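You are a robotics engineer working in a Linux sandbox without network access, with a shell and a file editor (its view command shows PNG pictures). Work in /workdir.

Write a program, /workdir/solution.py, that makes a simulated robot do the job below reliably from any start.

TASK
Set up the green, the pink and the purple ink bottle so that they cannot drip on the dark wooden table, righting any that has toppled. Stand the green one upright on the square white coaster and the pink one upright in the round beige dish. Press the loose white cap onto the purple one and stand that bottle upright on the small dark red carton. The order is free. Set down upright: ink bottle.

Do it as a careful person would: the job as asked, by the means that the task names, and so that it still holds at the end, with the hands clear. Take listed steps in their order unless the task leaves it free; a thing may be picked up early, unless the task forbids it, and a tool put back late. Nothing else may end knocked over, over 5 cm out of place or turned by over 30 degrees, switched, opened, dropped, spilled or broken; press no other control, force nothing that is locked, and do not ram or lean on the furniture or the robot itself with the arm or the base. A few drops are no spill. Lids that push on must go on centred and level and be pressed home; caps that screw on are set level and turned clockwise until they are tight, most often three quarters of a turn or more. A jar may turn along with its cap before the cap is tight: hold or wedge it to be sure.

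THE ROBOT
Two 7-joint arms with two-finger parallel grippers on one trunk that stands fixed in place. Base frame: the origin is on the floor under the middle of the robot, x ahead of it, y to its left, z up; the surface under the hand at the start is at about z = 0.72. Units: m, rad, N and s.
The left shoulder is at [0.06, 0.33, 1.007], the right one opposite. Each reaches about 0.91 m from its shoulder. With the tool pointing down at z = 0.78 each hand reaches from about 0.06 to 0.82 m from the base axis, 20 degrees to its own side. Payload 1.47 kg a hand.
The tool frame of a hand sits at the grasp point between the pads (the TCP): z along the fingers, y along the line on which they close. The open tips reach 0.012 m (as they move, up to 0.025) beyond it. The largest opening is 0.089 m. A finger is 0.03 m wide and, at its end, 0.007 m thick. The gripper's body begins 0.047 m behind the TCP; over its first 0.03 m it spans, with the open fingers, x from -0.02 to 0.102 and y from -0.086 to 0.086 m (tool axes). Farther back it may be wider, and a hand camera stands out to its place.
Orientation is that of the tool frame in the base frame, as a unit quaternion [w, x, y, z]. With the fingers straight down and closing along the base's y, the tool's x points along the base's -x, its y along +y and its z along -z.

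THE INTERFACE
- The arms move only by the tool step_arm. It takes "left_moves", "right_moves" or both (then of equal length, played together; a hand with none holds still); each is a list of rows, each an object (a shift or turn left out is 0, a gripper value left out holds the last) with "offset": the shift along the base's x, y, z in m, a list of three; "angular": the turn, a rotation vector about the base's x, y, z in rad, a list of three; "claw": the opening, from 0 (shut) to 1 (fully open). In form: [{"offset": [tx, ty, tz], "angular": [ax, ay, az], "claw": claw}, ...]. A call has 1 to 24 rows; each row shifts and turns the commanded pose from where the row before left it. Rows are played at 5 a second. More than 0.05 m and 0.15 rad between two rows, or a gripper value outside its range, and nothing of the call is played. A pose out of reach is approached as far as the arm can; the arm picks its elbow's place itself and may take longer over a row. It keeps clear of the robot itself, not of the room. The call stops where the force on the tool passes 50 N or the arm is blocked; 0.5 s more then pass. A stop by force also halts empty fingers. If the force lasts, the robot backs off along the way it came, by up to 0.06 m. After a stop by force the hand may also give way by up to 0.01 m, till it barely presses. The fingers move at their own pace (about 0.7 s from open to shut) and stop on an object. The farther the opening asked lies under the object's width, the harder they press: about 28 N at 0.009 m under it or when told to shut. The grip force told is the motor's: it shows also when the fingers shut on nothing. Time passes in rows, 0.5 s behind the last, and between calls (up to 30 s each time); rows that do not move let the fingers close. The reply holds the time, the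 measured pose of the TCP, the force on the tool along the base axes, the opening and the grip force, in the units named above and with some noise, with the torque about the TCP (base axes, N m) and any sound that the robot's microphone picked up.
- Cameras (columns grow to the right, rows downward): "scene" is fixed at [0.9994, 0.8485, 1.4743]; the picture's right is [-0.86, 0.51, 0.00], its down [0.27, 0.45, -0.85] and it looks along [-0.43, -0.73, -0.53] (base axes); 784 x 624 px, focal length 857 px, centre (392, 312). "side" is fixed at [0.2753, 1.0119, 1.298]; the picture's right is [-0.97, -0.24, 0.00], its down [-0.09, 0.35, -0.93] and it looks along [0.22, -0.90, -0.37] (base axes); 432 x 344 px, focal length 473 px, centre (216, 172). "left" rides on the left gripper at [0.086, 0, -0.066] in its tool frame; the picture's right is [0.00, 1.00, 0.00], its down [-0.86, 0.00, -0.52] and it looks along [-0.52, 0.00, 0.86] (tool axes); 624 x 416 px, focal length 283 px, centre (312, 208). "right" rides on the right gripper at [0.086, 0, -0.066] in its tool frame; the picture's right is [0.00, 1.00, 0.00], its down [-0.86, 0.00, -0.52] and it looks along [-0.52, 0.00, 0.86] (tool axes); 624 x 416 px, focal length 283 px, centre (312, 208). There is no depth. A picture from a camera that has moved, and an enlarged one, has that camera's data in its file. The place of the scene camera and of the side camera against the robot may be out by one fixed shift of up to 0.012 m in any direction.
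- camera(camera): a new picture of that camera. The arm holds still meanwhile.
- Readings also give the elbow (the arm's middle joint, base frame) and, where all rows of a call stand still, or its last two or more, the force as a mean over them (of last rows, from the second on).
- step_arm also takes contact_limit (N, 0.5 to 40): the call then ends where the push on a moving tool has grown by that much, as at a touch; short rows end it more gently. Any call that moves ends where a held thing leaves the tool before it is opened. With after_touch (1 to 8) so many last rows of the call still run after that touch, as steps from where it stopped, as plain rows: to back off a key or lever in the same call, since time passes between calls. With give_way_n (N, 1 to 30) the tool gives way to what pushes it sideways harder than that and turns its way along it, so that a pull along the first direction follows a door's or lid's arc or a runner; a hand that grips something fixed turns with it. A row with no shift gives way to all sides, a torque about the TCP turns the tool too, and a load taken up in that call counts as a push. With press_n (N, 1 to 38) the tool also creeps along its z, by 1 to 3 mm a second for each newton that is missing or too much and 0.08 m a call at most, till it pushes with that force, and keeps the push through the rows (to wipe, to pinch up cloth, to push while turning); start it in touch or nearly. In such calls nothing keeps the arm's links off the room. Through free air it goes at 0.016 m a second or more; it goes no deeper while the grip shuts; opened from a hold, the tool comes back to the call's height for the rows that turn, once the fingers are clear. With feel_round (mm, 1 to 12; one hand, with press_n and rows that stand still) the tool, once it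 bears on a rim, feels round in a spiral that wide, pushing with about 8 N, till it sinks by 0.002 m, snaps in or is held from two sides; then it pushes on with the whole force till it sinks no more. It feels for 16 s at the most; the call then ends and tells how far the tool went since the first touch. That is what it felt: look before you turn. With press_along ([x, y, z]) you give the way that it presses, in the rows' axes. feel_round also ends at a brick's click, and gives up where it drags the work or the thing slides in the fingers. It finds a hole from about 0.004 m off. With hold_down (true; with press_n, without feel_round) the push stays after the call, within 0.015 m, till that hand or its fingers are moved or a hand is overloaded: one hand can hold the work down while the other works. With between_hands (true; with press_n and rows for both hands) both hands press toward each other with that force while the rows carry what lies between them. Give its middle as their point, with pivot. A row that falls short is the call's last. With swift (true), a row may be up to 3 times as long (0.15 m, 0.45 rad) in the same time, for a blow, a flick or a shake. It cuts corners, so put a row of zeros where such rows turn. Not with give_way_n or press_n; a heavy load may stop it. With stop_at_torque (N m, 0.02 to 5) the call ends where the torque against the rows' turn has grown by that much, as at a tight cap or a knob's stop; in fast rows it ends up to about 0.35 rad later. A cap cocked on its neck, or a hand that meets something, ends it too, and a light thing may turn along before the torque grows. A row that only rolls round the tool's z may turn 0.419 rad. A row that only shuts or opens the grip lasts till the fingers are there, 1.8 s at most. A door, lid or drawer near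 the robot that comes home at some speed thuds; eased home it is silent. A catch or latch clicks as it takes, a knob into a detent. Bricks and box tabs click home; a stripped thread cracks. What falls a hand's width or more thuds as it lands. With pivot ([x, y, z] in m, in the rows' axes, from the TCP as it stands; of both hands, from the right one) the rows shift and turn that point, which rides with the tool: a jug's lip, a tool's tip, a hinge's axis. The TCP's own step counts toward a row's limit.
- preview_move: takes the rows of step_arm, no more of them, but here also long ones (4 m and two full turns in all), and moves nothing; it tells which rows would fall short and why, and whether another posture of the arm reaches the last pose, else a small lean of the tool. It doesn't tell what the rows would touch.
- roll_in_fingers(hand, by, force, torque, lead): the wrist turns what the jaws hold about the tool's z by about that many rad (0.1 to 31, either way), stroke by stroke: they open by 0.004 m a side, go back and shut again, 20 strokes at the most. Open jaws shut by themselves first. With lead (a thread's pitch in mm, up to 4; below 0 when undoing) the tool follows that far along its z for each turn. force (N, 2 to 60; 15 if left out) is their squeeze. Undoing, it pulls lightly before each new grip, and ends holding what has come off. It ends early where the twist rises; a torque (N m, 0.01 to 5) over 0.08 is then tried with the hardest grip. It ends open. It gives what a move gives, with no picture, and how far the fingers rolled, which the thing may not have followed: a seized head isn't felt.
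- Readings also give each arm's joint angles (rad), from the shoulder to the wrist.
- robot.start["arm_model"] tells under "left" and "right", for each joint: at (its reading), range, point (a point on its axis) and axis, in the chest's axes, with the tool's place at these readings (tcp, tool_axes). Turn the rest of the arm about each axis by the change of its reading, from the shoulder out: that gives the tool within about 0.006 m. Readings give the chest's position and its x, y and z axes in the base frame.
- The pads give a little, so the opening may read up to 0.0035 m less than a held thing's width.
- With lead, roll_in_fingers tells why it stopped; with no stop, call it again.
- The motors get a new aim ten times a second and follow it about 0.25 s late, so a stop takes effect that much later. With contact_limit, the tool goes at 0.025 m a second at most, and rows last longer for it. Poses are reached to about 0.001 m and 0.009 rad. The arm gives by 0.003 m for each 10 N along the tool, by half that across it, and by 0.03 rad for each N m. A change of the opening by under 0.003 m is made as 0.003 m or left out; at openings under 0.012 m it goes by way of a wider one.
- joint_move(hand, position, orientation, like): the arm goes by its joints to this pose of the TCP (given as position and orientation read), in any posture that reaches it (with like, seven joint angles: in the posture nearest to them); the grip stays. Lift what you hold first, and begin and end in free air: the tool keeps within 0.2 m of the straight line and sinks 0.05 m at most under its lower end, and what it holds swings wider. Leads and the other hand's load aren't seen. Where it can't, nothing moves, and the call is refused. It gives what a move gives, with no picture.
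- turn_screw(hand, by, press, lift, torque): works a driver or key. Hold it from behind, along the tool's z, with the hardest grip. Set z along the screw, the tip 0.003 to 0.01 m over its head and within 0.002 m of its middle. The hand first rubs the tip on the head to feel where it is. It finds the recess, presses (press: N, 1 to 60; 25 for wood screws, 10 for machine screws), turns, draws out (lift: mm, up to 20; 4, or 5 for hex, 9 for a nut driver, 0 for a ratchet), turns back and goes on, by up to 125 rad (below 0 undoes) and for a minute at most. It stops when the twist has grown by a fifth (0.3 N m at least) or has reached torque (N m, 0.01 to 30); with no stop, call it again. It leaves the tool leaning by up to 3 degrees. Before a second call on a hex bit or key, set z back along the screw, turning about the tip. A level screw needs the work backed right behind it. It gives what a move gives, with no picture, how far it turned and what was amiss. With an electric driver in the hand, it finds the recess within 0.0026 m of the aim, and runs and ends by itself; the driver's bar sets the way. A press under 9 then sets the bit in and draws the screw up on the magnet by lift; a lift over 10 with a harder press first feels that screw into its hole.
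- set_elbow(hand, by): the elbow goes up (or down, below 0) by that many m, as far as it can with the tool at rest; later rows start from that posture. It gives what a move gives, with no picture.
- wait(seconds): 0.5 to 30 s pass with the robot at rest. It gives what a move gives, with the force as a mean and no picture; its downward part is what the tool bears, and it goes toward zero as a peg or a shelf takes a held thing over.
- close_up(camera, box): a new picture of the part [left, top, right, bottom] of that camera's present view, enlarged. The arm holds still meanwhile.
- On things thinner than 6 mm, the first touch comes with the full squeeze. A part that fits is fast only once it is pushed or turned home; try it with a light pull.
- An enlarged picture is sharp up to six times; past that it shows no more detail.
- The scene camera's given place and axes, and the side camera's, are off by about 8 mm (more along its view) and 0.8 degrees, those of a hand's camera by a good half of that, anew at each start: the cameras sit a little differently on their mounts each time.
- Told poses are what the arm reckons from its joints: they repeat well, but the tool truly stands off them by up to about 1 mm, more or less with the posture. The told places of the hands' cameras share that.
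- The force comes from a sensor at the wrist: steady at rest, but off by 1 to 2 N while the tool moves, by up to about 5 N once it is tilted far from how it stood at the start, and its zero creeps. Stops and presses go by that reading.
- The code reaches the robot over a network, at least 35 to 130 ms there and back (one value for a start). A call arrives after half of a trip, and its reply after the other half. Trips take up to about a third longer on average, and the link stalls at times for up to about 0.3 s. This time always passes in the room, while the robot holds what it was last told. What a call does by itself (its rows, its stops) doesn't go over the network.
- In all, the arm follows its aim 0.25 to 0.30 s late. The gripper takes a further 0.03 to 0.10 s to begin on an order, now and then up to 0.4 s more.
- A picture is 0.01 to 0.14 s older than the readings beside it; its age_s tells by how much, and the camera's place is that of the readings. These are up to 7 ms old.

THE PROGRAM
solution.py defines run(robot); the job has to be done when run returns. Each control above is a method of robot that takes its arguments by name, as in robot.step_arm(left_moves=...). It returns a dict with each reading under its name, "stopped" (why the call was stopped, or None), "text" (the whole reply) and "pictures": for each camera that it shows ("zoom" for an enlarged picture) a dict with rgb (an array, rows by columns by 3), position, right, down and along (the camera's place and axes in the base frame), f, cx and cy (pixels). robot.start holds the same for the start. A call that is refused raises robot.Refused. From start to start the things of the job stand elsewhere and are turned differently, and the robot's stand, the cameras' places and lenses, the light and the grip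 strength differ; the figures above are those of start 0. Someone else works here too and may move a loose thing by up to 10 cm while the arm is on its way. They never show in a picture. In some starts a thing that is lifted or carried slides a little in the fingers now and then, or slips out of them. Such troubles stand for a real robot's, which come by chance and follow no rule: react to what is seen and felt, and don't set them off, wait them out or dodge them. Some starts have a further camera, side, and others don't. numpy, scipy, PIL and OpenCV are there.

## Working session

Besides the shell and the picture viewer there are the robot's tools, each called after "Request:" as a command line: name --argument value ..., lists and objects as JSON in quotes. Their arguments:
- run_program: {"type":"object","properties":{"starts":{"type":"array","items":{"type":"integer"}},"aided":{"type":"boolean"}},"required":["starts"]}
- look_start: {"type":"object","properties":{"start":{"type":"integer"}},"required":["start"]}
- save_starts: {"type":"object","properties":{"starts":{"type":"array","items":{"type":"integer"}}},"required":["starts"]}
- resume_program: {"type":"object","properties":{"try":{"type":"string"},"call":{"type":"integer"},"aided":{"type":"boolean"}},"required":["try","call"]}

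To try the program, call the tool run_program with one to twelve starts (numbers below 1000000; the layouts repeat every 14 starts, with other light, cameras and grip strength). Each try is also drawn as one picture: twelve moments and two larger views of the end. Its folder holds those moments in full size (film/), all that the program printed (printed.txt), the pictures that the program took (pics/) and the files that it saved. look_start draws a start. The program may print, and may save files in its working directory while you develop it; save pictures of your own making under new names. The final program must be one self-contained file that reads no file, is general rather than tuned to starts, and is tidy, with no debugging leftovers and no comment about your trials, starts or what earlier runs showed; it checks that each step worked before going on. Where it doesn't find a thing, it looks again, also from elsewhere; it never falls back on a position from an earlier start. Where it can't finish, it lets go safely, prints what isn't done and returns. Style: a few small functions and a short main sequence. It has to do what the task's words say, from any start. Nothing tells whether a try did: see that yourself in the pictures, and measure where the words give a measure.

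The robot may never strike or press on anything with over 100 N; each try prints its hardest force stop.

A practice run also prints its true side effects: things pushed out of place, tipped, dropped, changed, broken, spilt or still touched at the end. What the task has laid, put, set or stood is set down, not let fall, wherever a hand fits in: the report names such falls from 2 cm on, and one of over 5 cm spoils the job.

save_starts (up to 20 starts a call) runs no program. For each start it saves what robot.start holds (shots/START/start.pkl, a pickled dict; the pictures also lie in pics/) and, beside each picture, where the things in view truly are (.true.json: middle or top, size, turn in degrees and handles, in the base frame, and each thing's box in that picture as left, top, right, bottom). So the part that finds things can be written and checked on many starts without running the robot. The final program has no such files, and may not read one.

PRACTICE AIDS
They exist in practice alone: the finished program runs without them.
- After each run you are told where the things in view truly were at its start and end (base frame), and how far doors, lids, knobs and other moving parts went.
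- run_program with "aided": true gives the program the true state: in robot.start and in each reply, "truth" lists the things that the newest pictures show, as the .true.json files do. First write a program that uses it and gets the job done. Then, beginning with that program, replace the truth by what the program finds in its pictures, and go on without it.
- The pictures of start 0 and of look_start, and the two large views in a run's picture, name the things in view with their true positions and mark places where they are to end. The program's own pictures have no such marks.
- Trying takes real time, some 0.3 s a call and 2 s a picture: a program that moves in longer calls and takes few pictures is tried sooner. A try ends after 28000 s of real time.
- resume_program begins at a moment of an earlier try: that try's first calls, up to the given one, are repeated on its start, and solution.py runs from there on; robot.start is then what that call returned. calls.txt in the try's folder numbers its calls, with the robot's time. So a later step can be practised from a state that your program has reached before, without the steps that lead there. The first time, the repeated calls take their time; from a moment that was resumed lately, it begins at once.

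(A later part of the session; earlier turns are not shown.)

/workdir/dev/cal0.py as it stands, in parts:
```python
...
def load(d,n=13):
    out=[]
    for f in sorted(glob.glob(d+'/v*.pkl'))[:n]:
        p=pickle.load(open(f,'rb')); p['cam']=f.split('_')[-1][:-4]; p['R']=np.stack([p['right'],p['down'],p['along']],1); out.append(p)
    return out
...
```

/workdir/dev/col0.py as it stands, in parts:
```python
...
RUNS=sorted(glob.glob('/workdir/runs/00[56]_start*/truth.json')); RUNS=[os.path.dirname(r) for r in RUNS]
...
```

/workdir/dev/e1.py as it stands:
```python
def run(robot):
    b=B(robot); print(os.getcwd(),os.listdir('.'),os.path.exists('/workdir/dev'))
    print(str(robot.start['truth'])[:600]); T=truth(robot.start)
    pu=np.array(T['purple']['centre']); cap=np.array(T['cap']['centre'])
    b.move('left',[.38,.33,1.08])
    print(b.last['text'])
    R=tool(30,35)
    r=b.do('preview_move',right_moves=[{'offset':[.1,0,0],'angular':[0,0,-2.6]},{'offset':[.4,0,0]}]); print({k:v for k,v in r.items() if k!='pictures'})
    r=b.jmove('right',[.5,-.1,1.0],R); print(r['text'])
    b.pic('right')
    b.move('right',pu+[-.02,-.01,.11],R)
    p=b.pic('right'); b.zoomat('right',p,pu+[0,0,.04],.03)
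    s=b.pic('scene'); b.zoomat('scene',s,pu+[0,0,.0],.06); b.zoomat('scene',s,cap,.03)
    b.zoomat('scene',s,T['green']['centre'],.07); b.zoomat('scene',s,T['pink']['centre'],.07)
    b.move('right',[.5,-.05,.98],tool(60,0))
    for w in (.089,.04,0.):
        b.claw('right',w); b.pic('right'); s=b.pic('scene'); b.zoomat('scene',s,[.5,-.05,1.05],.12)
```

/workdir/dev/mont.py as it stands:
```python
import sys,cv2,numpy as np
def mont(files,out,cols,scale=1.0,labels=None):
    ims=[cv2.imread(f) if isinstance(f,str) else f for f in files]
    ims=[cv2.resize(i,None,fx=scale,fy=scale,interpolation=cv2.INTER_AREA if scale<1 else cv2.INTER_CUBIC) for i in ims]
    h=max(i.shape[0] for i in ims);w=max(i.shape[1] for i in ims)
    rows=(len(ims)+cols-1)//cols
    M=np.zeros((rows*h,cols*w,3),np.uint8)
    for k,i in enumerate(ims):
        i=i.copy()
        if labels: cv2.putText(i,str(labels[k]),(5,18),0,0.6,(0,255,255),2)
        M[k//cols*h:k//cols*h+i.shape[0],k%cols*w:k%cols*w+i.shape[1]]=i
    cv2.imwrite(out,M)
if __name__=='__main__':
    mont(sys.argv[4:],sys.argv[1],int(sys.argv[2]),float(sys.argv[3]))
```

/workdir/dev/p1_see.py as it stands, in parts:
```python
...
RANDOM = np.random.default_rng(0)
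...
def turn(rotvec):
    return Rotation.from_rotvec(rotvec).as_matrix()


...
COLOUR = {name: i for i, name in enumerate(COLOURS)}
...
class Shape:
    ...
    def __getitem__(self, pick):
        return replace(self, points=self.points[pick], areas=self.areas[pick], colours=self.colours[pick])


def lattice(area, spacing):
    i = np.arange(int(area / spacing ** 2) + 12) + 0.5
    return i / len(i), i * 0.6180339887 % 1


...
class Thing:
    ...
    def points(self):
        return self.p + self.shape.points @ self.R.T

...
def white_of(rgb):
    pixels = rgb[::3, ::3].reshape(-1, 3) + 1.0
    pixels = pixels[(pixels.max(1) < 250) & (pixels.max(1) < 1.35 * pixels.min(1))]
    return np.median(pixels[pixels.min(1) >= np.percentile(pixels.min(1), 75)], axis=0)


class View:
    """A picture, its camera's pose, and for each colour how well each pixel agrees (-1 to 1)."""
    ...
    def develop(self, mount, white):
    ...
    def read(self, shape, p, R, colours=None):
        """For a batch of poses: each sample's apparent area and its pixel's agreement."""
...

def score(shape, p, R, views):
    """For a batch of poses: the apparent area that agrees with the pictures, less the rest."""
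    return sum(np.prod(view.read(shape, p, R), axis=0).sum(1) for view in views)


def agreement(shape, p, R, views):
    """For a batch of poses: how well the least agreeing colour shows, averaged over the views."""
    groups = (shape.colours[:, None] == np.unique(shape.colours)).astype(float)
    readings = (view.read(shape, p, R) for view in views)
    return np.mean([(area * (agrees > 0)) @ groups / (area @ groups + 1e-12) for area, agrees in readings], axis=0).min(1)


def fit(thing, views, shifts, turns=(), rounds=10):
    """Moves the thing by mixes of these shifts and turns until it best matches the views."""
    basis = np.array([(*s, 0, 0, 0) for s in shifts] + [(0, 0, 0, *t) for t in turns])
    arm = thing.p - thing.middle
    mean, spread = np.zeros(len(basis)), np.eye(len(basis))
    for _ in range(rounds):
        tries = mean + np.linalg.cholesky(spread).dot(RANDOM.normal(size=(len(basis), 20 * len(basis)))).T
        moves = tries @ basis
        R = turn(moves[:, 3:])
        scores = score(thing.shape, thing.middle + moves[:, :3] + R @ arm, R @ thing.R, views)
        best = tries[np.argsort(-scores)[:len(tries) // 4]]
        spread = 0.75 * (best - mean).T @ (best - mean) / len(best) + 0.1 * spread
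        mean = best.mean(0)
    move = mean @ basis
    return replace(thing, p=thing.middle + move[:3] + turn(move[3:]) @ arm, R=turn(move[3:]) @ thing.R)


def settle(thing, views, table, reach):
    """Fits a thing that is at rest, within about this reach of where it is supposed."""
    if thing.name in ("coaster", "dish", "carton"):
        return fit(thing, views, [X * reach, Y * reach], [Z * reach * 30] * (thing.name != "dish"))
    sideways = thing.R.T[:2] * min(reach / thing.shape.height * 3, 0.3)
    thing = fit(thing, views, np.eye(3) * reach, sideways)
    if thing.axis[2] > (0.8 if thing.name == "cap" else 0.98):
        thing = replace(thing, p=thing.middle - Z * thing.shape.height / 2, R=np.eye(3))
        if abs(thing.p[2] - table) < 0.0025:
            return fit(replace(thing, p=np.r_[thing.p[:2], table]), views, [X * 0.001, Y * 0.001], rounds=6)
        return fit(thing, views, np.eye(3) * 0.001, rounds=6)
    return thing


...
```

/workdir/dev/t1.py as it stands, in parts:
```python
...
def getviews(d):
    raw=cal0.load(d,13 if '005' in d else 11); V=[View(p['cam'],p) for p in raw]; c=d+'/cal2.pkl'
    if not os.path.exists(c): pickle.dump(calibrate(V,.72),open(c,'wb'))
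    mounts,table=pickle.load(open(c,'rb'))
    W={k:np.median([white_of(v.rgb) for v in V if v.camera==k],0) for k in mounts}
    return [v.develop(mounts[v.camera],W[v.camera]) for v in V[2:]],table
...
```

View /workdir/dev/m0.png

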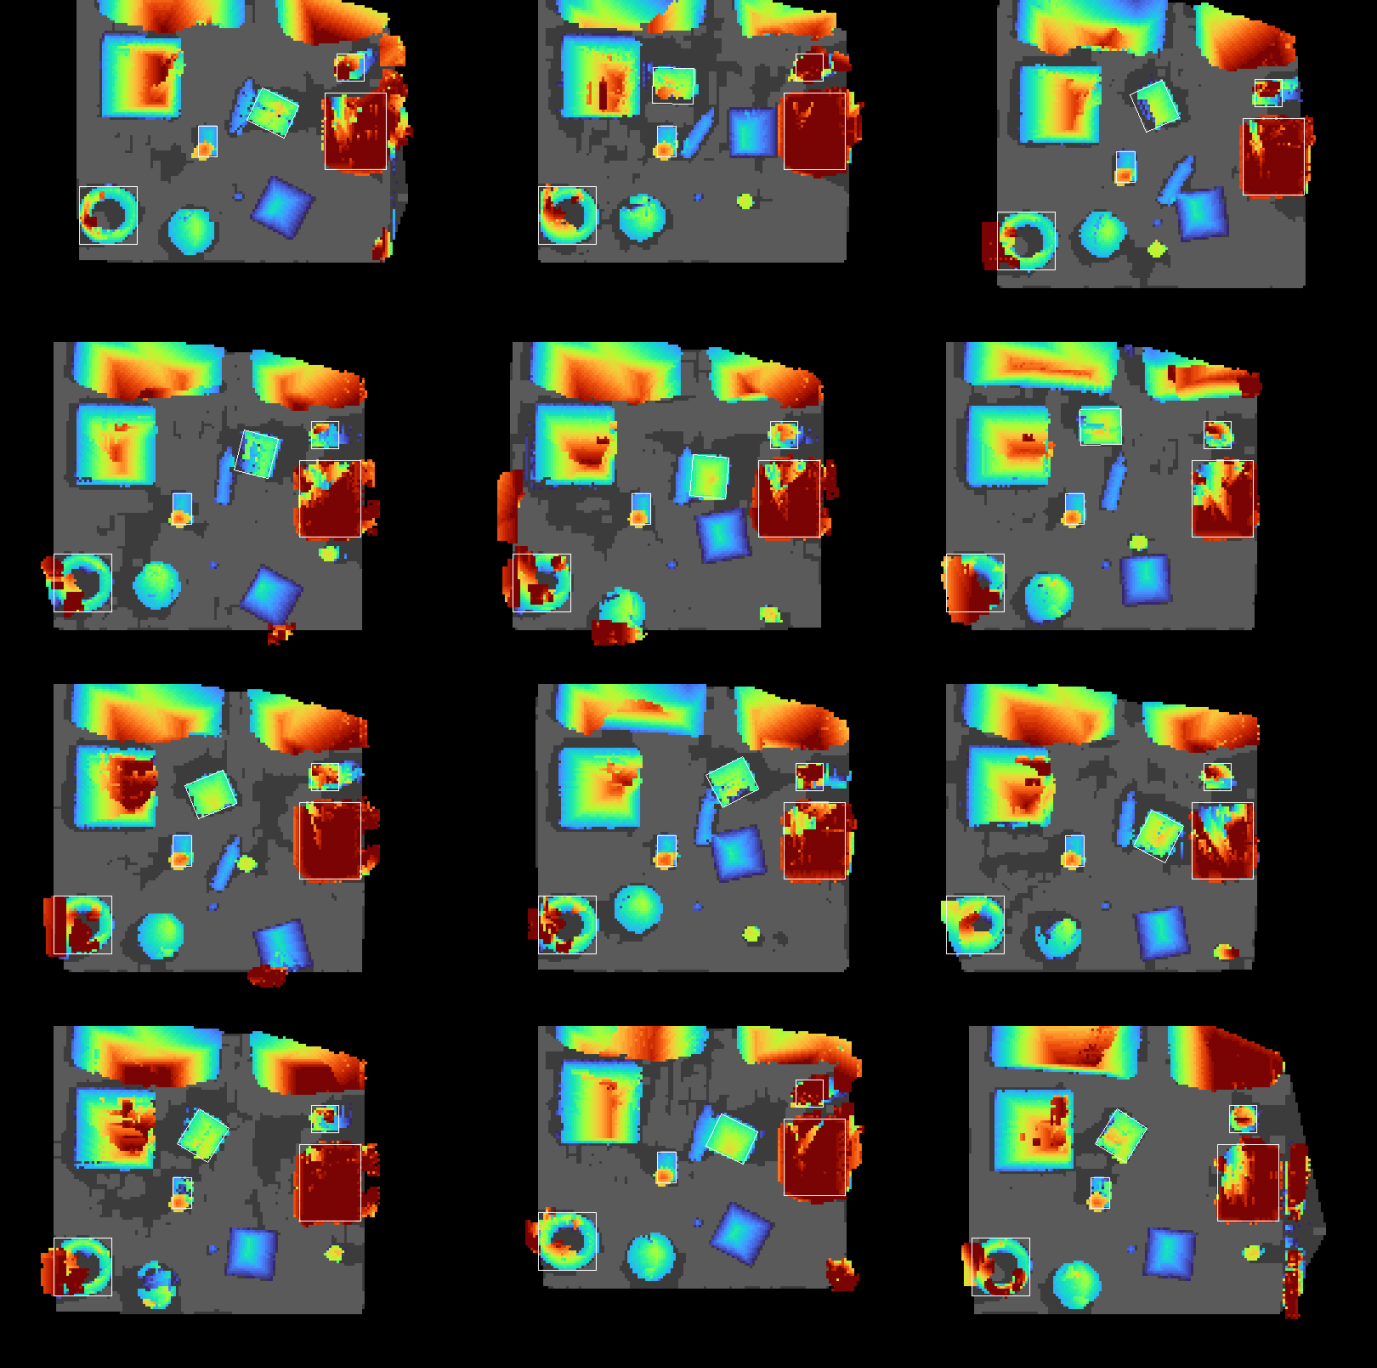

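```bash
cd /workdir/dev; cat e4.py; grep -n "preview" -A6 e1.py | head -30; grep -i -m3 "fall short" ../runs/002_start0/printed.txt | cut -c1-700
```

```text
import builtins,json
LOG=open('log.txt','w')
def print(*a): builtins.print(*a,file=LOG,flush=True)
def show(r,h,tag=''):
    print(tag,r[h+'_position'],r[h+'_ft_force'],r[h+'_moment'],r[h+'_gripper_width'],r[h+'_grip_force'],r.get('heard'),(r['stopped'] or '')[:30],'tilt %.1f'%np.degrees(np.arccos(-pose(r,h)[1][2,2])))
def fine(b,h,p,R):
    b.move(h,p,R)
    for i in range(3):
        e=np.array(p)-pose(b.last,h)[0]
        if np.linalg.norm(e[:2])<.0005: break
        r=b.do('step_arm',**{h+'_moves':[{'offset':(.6*e).tolist()},{}]})
VIEWS=[((.47,.06,.99),-5,20),((.78,.02,.96),25,42),((.74,.2,.98),15,30),((.58,.3,.99),65,50),((.42,.28,1.02),35,45)]
def run(robot):
    b=B(robot); seen={}
    def note():
        for t in b.last['truth']: seen[(t['name'],tuple(t['centre']))]=t
    note()
    for h,s in (('left',1),('right',-1)):
        b.keep(robot.start['pictures'][h],h)
    for h,s in (('left',1),('right',-1)):
        p,R=pose(b.last,h)
        if p[2]<1.04: b.move(h,[p[0],p[1],1.05])
        P,yaw,lean=VIEWS[-1]
        b.jmove(h,[P[0],s*P[1],1.05],tool(-s*yaw,lean),like=[.3,-.5,0,1.9,0,.6,0])
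    for h,s in (('left',1),('right',-1)):
        for P,yaw,lean in VIEWS:
            b.move(h,[P[0],s*P[1],P[2]],tool(-s*yaw,lean)); b.pic(h); note()
    b.pic('scene'); note()
    json.dump(list(seen.values()),open('truth.json','w'))
    T=truth({'truth':list(seen.values())}); h='right'
    pu=np.array(T['purple']['centre']); cap=np.array(T['cap']['centre'])
    R=tool(0,0) if pu[1]>-.14 else tool(20,15)
    if abs(pu[1]-cap[1])<.02: R=tool(90,0)
    z=R[:,2]; up=.003+.015*abs(R[2,0])
    g=np.array([cap[0],cap[1],.72+up])-.025*z+ R[:,0]*0
    if R[2,2]>-.99: g=np.array([cap[0],cap[1],.7275])-.0245*z
    b.move(h,[g[0],g[1],.92],R,claw=.035/.089)
    b.move(h,g+[0,0,.05],R); p=b.pic(h,'_caphover'); b.zoomat(h,p,cap,.025,'_caphover')
    fine(b,h,g,R)
    b.claw(h,0.0)
    off=cap-[0,0,.011]-pose(b.last,h)[0]; off-=R[:,1]*(off@R[:,1])
    r=b.move(h,[g[0],g[1],.87],R)
    if r[h+'_gripper_width']<.01: builtins.print('lost cap'); return
    top=pu+[0,0,.045]; dx=[.002,.003,.001][int(robot.start['left_position'][0]*1e4)%3]
    g=top-off+[dx,0,0]
    b.move(h,[g[0],g[1],.87],R)
    p=b.pic(h,'_capheld'); b.zoomat(h,p,top+[0,0,.02],.035,'_capheld')
    fine(b,h,g+[0,0,.008],R)
    r=b.do('step_arm',right_moves=[{'offset':[0,0,-.0012]}]*14,contact_limit=1.5); show(r,h,f'touch {dx}')
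    b.claw(h,.03); b.move(h,g+[0,0,.06],R); p=b.pic(h,'_capset'); b.zoomat(h,p,top,.025,'_capset')
    c=[t for t in b.last['truth'] if 'cap' in t['name'] and np.linalg.norm(np.array(t['centre'])-top)<.03]
    pu2=truth(b.last).get('purple'); builtins.print('dx',dx,'set',[(t['centre'],t['tilt']) for t in c],pu2 and (pu2['centre'],pu2['tilt']))
    if not c: return
    b.claw(h,0); R=tool(0,0) if pu[1]>-.14 else tool(20,0); g=np.array(c[0]['centre'])+[0,0,.011+.025]
    fine(b,h,g+[0,0,.008],R)
    r=b.do('step_arm',right_moves=[{'offset':[0,0,-.0012]}]*14,contact_limit=1.5); show(r,h,f'touch tip')
    p0,R0=pose(r,h); tot=np.zeros(3); totw=np.zeros(3); snap=False; F=[]
    for i in range(24):
        p,R1=pose(r,h); e=(p0-p)*.7; e[2]=-.002; w=Rot.from_matrix(R0@R1.T).as_rotvec()*.5; tot+=e; totw+=w
        r=b.do('step_arm',right_moves=[{'offset':e.tolist(),'angular':w.tolist()},{}]); show(r,h,f' press {np.round(tot*1000,1)}'); F.append(r[h+'_ft_force'][2])
        if r.get('heard'): snap=r['heard'];break
        if r[h+'_ft_force'][2]>40: break
    r=b.do('step_arm',right_moves=[{'offset':(-tot/3).tolist(),'angular':(-totw/3).tolist()}]*3); show(r,h,'back')
    builtins.print(snap,F[-3:])
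    b.move(h,p0+[0,0,.01],R);b.move(h,p0+[0,0,.08],R,claw=1); b.pic(h,'_end')
8:    r=b.do('preview_move',right_moves=[{'offset':[.1,0,0],'angular':[0,0,-2.6]},{'offset':[.4,0,0]}]); print({k:v for k,v in r.items() if k!='pictures'})
9-    r=b.jmove('right',[.5,-.1,1.0],R); print(r['text'])
10-    b.pic('right')
11-    b.move('right',pu+[-.02,-.01,.11],R)
12-    p=b.pic('right'); b.zoomat('right',p,pu+[0,0,.04],.03)
13-    s=b.pic('scene'); b.zoomat('scene',s,pu+[0,0,.0],.06); b.zoomat('scene',s,cap,.03)
14-    b.zoomat('scene',s,T['green']['centre'],.07); b.zoomat('scene',s,T['pink']['centre'],.07)
{'stopped': None, 'text': 'right hand would fall short: row 2 (row 2: the arm is stretched; short by 0.21 m and 0.0 rad; no clear posture reaches the last pose from here)', 'right hand would fall short': 'row 2 (row 2: the arm is stretched; short by 0.21 m and 0.0 rad; no clear posture reaches the last pose from here)', 'truth': [{'name': 'ink refill', 'centre': [0.62, 0.097, 0.79], 'size': [0.031, 0.031, 0.08], 'yaw': -180.0, 'tilt': 0, 'foot_top_z': [0.75, 0.83]}, {'name': 'coaster blank', 'centre': [0.495, -0.184, 0.722], 'size': [0.095, 0.095, 0.004], 'yaw': -127.0, 'tilt': 0, 'foot_top_z': [0.72, 0.724]}, {'name': 'ink refill', 'centre': [0.691, 0.017, 0.734], 'size': [0.027, 0.027, 0.0
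```

```bash
cd /workdir/dev; python - <<'E'
s=open('p1_see.py').read()
s=s.replace('''        return replace(self, points=self.points[pick], areas=self.areas[pick], colours=self.colours[pick])
''','''        return replace(self, points=self.points[pick], areas=self.areas[pick], colours=self.colours[pick])

    def grown(self, margin):
        middle, plain = Z * self.height / 2, len(set(self.colours)) == 1
        scale = 1 + margin / np.array([self.radius, self.radius, self.height / 2]) * [1, 1, plain]
        return replace(self, points=middle + (self.points - middle) * scale, areas=self.areas * scale.prod() / scale)
''')
a=s.index('def score('); b=s.index('def agreement')
s=s[:a]+s[b:]
a=s.index('def fit('); b=s.index('def settle')
s=s[:a]+'''def fit(thing, views, shifts, turns=(), rounds=10):
    """Moves the thing by mixes of these shifts and turns until its colours end at its outline."""
    basis = np.array([(*s, 0, 0, 0) for s in shifts] + [(0, 0, 0, *t) for t in turns])
    terms = [(view, shape, weight * np.sum((view.p - thing.middle) ** 2))
             for view in views for shape, weight in ((thing.shape, 2), (thing.shape.grown(0.0025), -1))]

    def poses(mixes):
        R = turn(mixes @ basis[:, 3:])
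        return thing.middle + mixes @ basis[:, :3] + R @ (thing.p - thing.middle), R @ thing.R

    mean, spread = np.zeros(len(basis)), np.eye(len(basis))
    for _ in range(rounds):
        tries = mean + RANDOM.normal(size=(20 * len(basis), len(basis))) @ np.linalg.cholesky(spread).T
        p, R = poses(tries)
        scores = sum(weight * np.prod(view.read(shape, p, R), axis=0).sum(1) for view, shape, weight in terms)
        best = tries[np.argsort(-scores)[:len(tries) // 4]]
        spread = 0.75 * (best - mean).T @ (best - mean) / len(best) + 0.1 * spread
        mean = best.mean(0)
    return Thing(thing.name, thing.shape, *poses(mean))


'''+s[b:]
open('p1_see.py','w').write(s)
E
python t1.py
```

```text
start28 0.7208|gre 0.9 -0.4 0.6 0° 0.45|pin 1.4 -0.8 3.1 0° 0.66|pur 0.9 -0.6 0.8 0° 0.61|coa 0.4 -0.2 0.8 0° 0.57|dis 4.9 -0.3 0.8 0° 0.48|car 0.7 -0.8 0.8 0° 0.51|cap 1.0 -1.0 0.8 0° 0.68 t 1 17
start29 0.7198|gre 0.4 -0.3 -1.1 0° 0.42|pin 4.5 3.7 0.5 32° 0.40|pur 0.4 -0.3 -0.2 0° 0.50|coa -0.1 -0.4 -0.2 0° 0.69|dis 2.2 -1.3 -0.2 0° 0.61|car 0.9 -0.7 -0.2 -1° 0.52|cap 0.5 -1.0 -0.2 0° 0.67 t 1 17
start30 0.7212|gre -0.1 0.2 -0.2 0° 0.39|pin -0.1 -0.6 3.8 1° 0.59|pur 0.0 0.4 1.2 0° 0.51|coa -0.3 -0.3 1.2 0° 0.65|dis 3.0 -1.0 1.2 0° 0.58|car -0.1 -0.7 1.2 -1° 0.50|cap 0.2 -0.8 1.2 0° 0.69 t 1 17
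start31 0.7211|gre 2.1 -0.2 0.1 0° 0.46|pin 2.1 0.8 4.0 0° 0.46|pur 1.2 0.9 1.1 0° 0.39|coa 1.9 -0.6 1.1 0° 0.78|dis 4.8 1.2 1.1 0° 0.57|car 2.0 0.3 1.1 0° 0.52|cap 2.4 -0.8 1.1 0° 0.67 t 1 16
start32 0.7205|gre 1.2 -0.6 -0.2 0° 0.49|pin 2.1 -1.6 2.5 0° 0.67|pur 1.1 -0.8 0.5 0° 0.46|coa 1.1 -0.6 0.5 0° 0.75|dis 4.0 -1.8 0.5 0° 0.51|car 1.7 -2.1 0.5 -1° 0.41|cap 2.0 -1.9 0.5 0° 0.63 t 1 19
start33 0.7194|gre 0.5 -0.7 -1.6 0° 0.62|pin 0.3 -1.7 1.2 1° 0.62|pur 0.6 -0.5 -0.6 0° 0.80|coa -0.3 -1.0 -0.6 0° 0.84|dis -0.3 0.2 -0.6 0° 0.79|car 0.1 -1.5 -0.6 -1° 0.58|cap 0.6 -1.6 -0.6 0° 0.83 t 1 15
start34 0.7219|gre 0.8 -1.1 0.7 0° 0.56|pin 0.5 -2.2 4.3 0° 0.68|pur 1.5 -1.2 1.9 0° 0.64|coa -0.1 -1.3 1.9 0° 0.81|dis -0.1 0.0 1.9 0° 0.89|car 0.2 -1.8 1.9 0° 0.66|cap 1.1 -2.1 1.9 0° 0.82 t 1 15
start35 0.7199|gre 0.8 -0.3 -0.9 0° 0.73|pin 1.1 0.5 2.0 0° 0.70|pur -0.5 0.6 -0.1 0° 0.52|coa -0.1 -0.0 -0.1 0° 0.82|dis 2.9 0.5 -0.1 0° 0.76|car -0.3 -1.3 -0.1 0° 0.64|cap 0.7 -0.7 -0.1 0° 0.80 t 1 15
start36 0.7198|gre 0.9 -0.0 -0.9 0° 0.65|pin 1.3 2.5 2.0 1° 0.61|pur 2.1 1.1 -0.2 0° 0.69|coa 0.2 0.6 -0.2 0° 0.89|dis 4.5 -0.2 -0.2 0° 0.79|car -0.2 -0.6 -0.2 0° 0.61|cap 1.1 -0.2 -0.2 0° 0.83 t 1 16
start37 0.7203|gre 0.7 -0.1 -1.2 0° 0.64|pin 1.2 -1.1 2.0 0° 0.72|pur 0.8 -0.9 0.3 0° 0.81|coa 0.8 -1.2 0.3 0° 0.76|dis 4.2 -3.7 0.3 0° 0.76|car 0.6 -1.1 0.3 0° 0.70|cap 1.2 -1.3 0.3 0° 0.83 t 1 16
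start39 0.7202|gre 1.1 -0.6 -0.3 0° 0.70|pin 1.4 -1.0 2.2 2° 0.64|pur 0.4 -0.5 0.2 0° 0.71|coa 0.8 -0.2 0.2 0° 0.82|dis 4.7 -2.8 0.2 0° 0.76|car 0.2 -0.3 0.2 0° 0.71|cap 1.2 -0.7 0.2 0° 0.81 t 1 15
start40 0.7201|gre 1.1 0.1 -0.2 0° 0.59|pin 1.1 0.8 3.2 1° 0.55|pur 0.7 -0.2 0.1 0° 0.76|coa 0.2 -0.3 0.1 0° 0.81|dis -2.3 1.1 0.1 0° 0.78|car 1.0 -1.1 0.1 0° 0.65|cap 1.2 -1.1 0.1 0° 0.78 t 1 15
start41 0.7204|gre 1.1 0.0 -1.0 0° 0.59|pin 1.5 0.6 2.6 1° 0.61|pur 3.5 0.7 0.4 0° 0.65|coa 2.0 -0.5 0.4 0° 0.83|dis 6.8 -1.5 0.4 0° 0.60|car 1.7 0.2 0.4 0° 0.53|cap 2.4 -0.5 0.4 0° 0.85 t 1 15
start43 0.7202|gre 0.8 0.3 -1.1 0° 0.65|pin 4.4 4.3 1.2 32° 0.50|pur -0.3 -0.0 0.2 0° 0.59|coa 0.2 -0.3 0.2 0° 0.85|dis 3.9 -0.3 0.2 0° 0.73|car 1.5 -0.1 0.2 0° 0.58|cap 0.7 -0.5 0.2 0° 0.83 t 1 15
start45 0.7195|gre 1.1 -0.2 -1.2 0° 0.63|pin 1.2 0.6 1.7 0° 0.60|pur 1.3 1.6 -0.5 0° 0.45|coa 1.2 -0.3 -0.5 0° 0.96|dis 4.0 1.5 -0.5 0° 0.83|car 0.1 -0.3 -0.5 0° 0.75|cap 1.6 -0.6 -0.5 0° 0.84 t 1 15
```

```bash
cd /workdir/dev; cat > t4.py <<'E'
from t1 import *
from mont import mont
ims=[]
for d in col0.RUNS[:5]:
    V,table=getviews(d); mounts,_=pickle.load(open(d+'/cal2.pkl','rb')); W=np.median([white_of(v.rgb) for v in V if v.camera=='right'],0)
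    for f in sorted(glob.glob(d+'/v*zoom*')):
        v=View('right',pickle.load(open(f,'rb'))).develop(mounts['right'],W); m=v.maps[1:-1,1:-1]
        k=np.dstack([m[...,COLOUR['white']],m[...,COLOUR['table']],m[...,COLOUR['purple']]])
        ims.append(np.vstack([v.rgb[:,100:524,::-1],(k*127+127).astype(np.uint8)[:,100:524]]))
mont(ims,'m0.png',7,.55)
E
python t4.py
```

```text
(no output)
```

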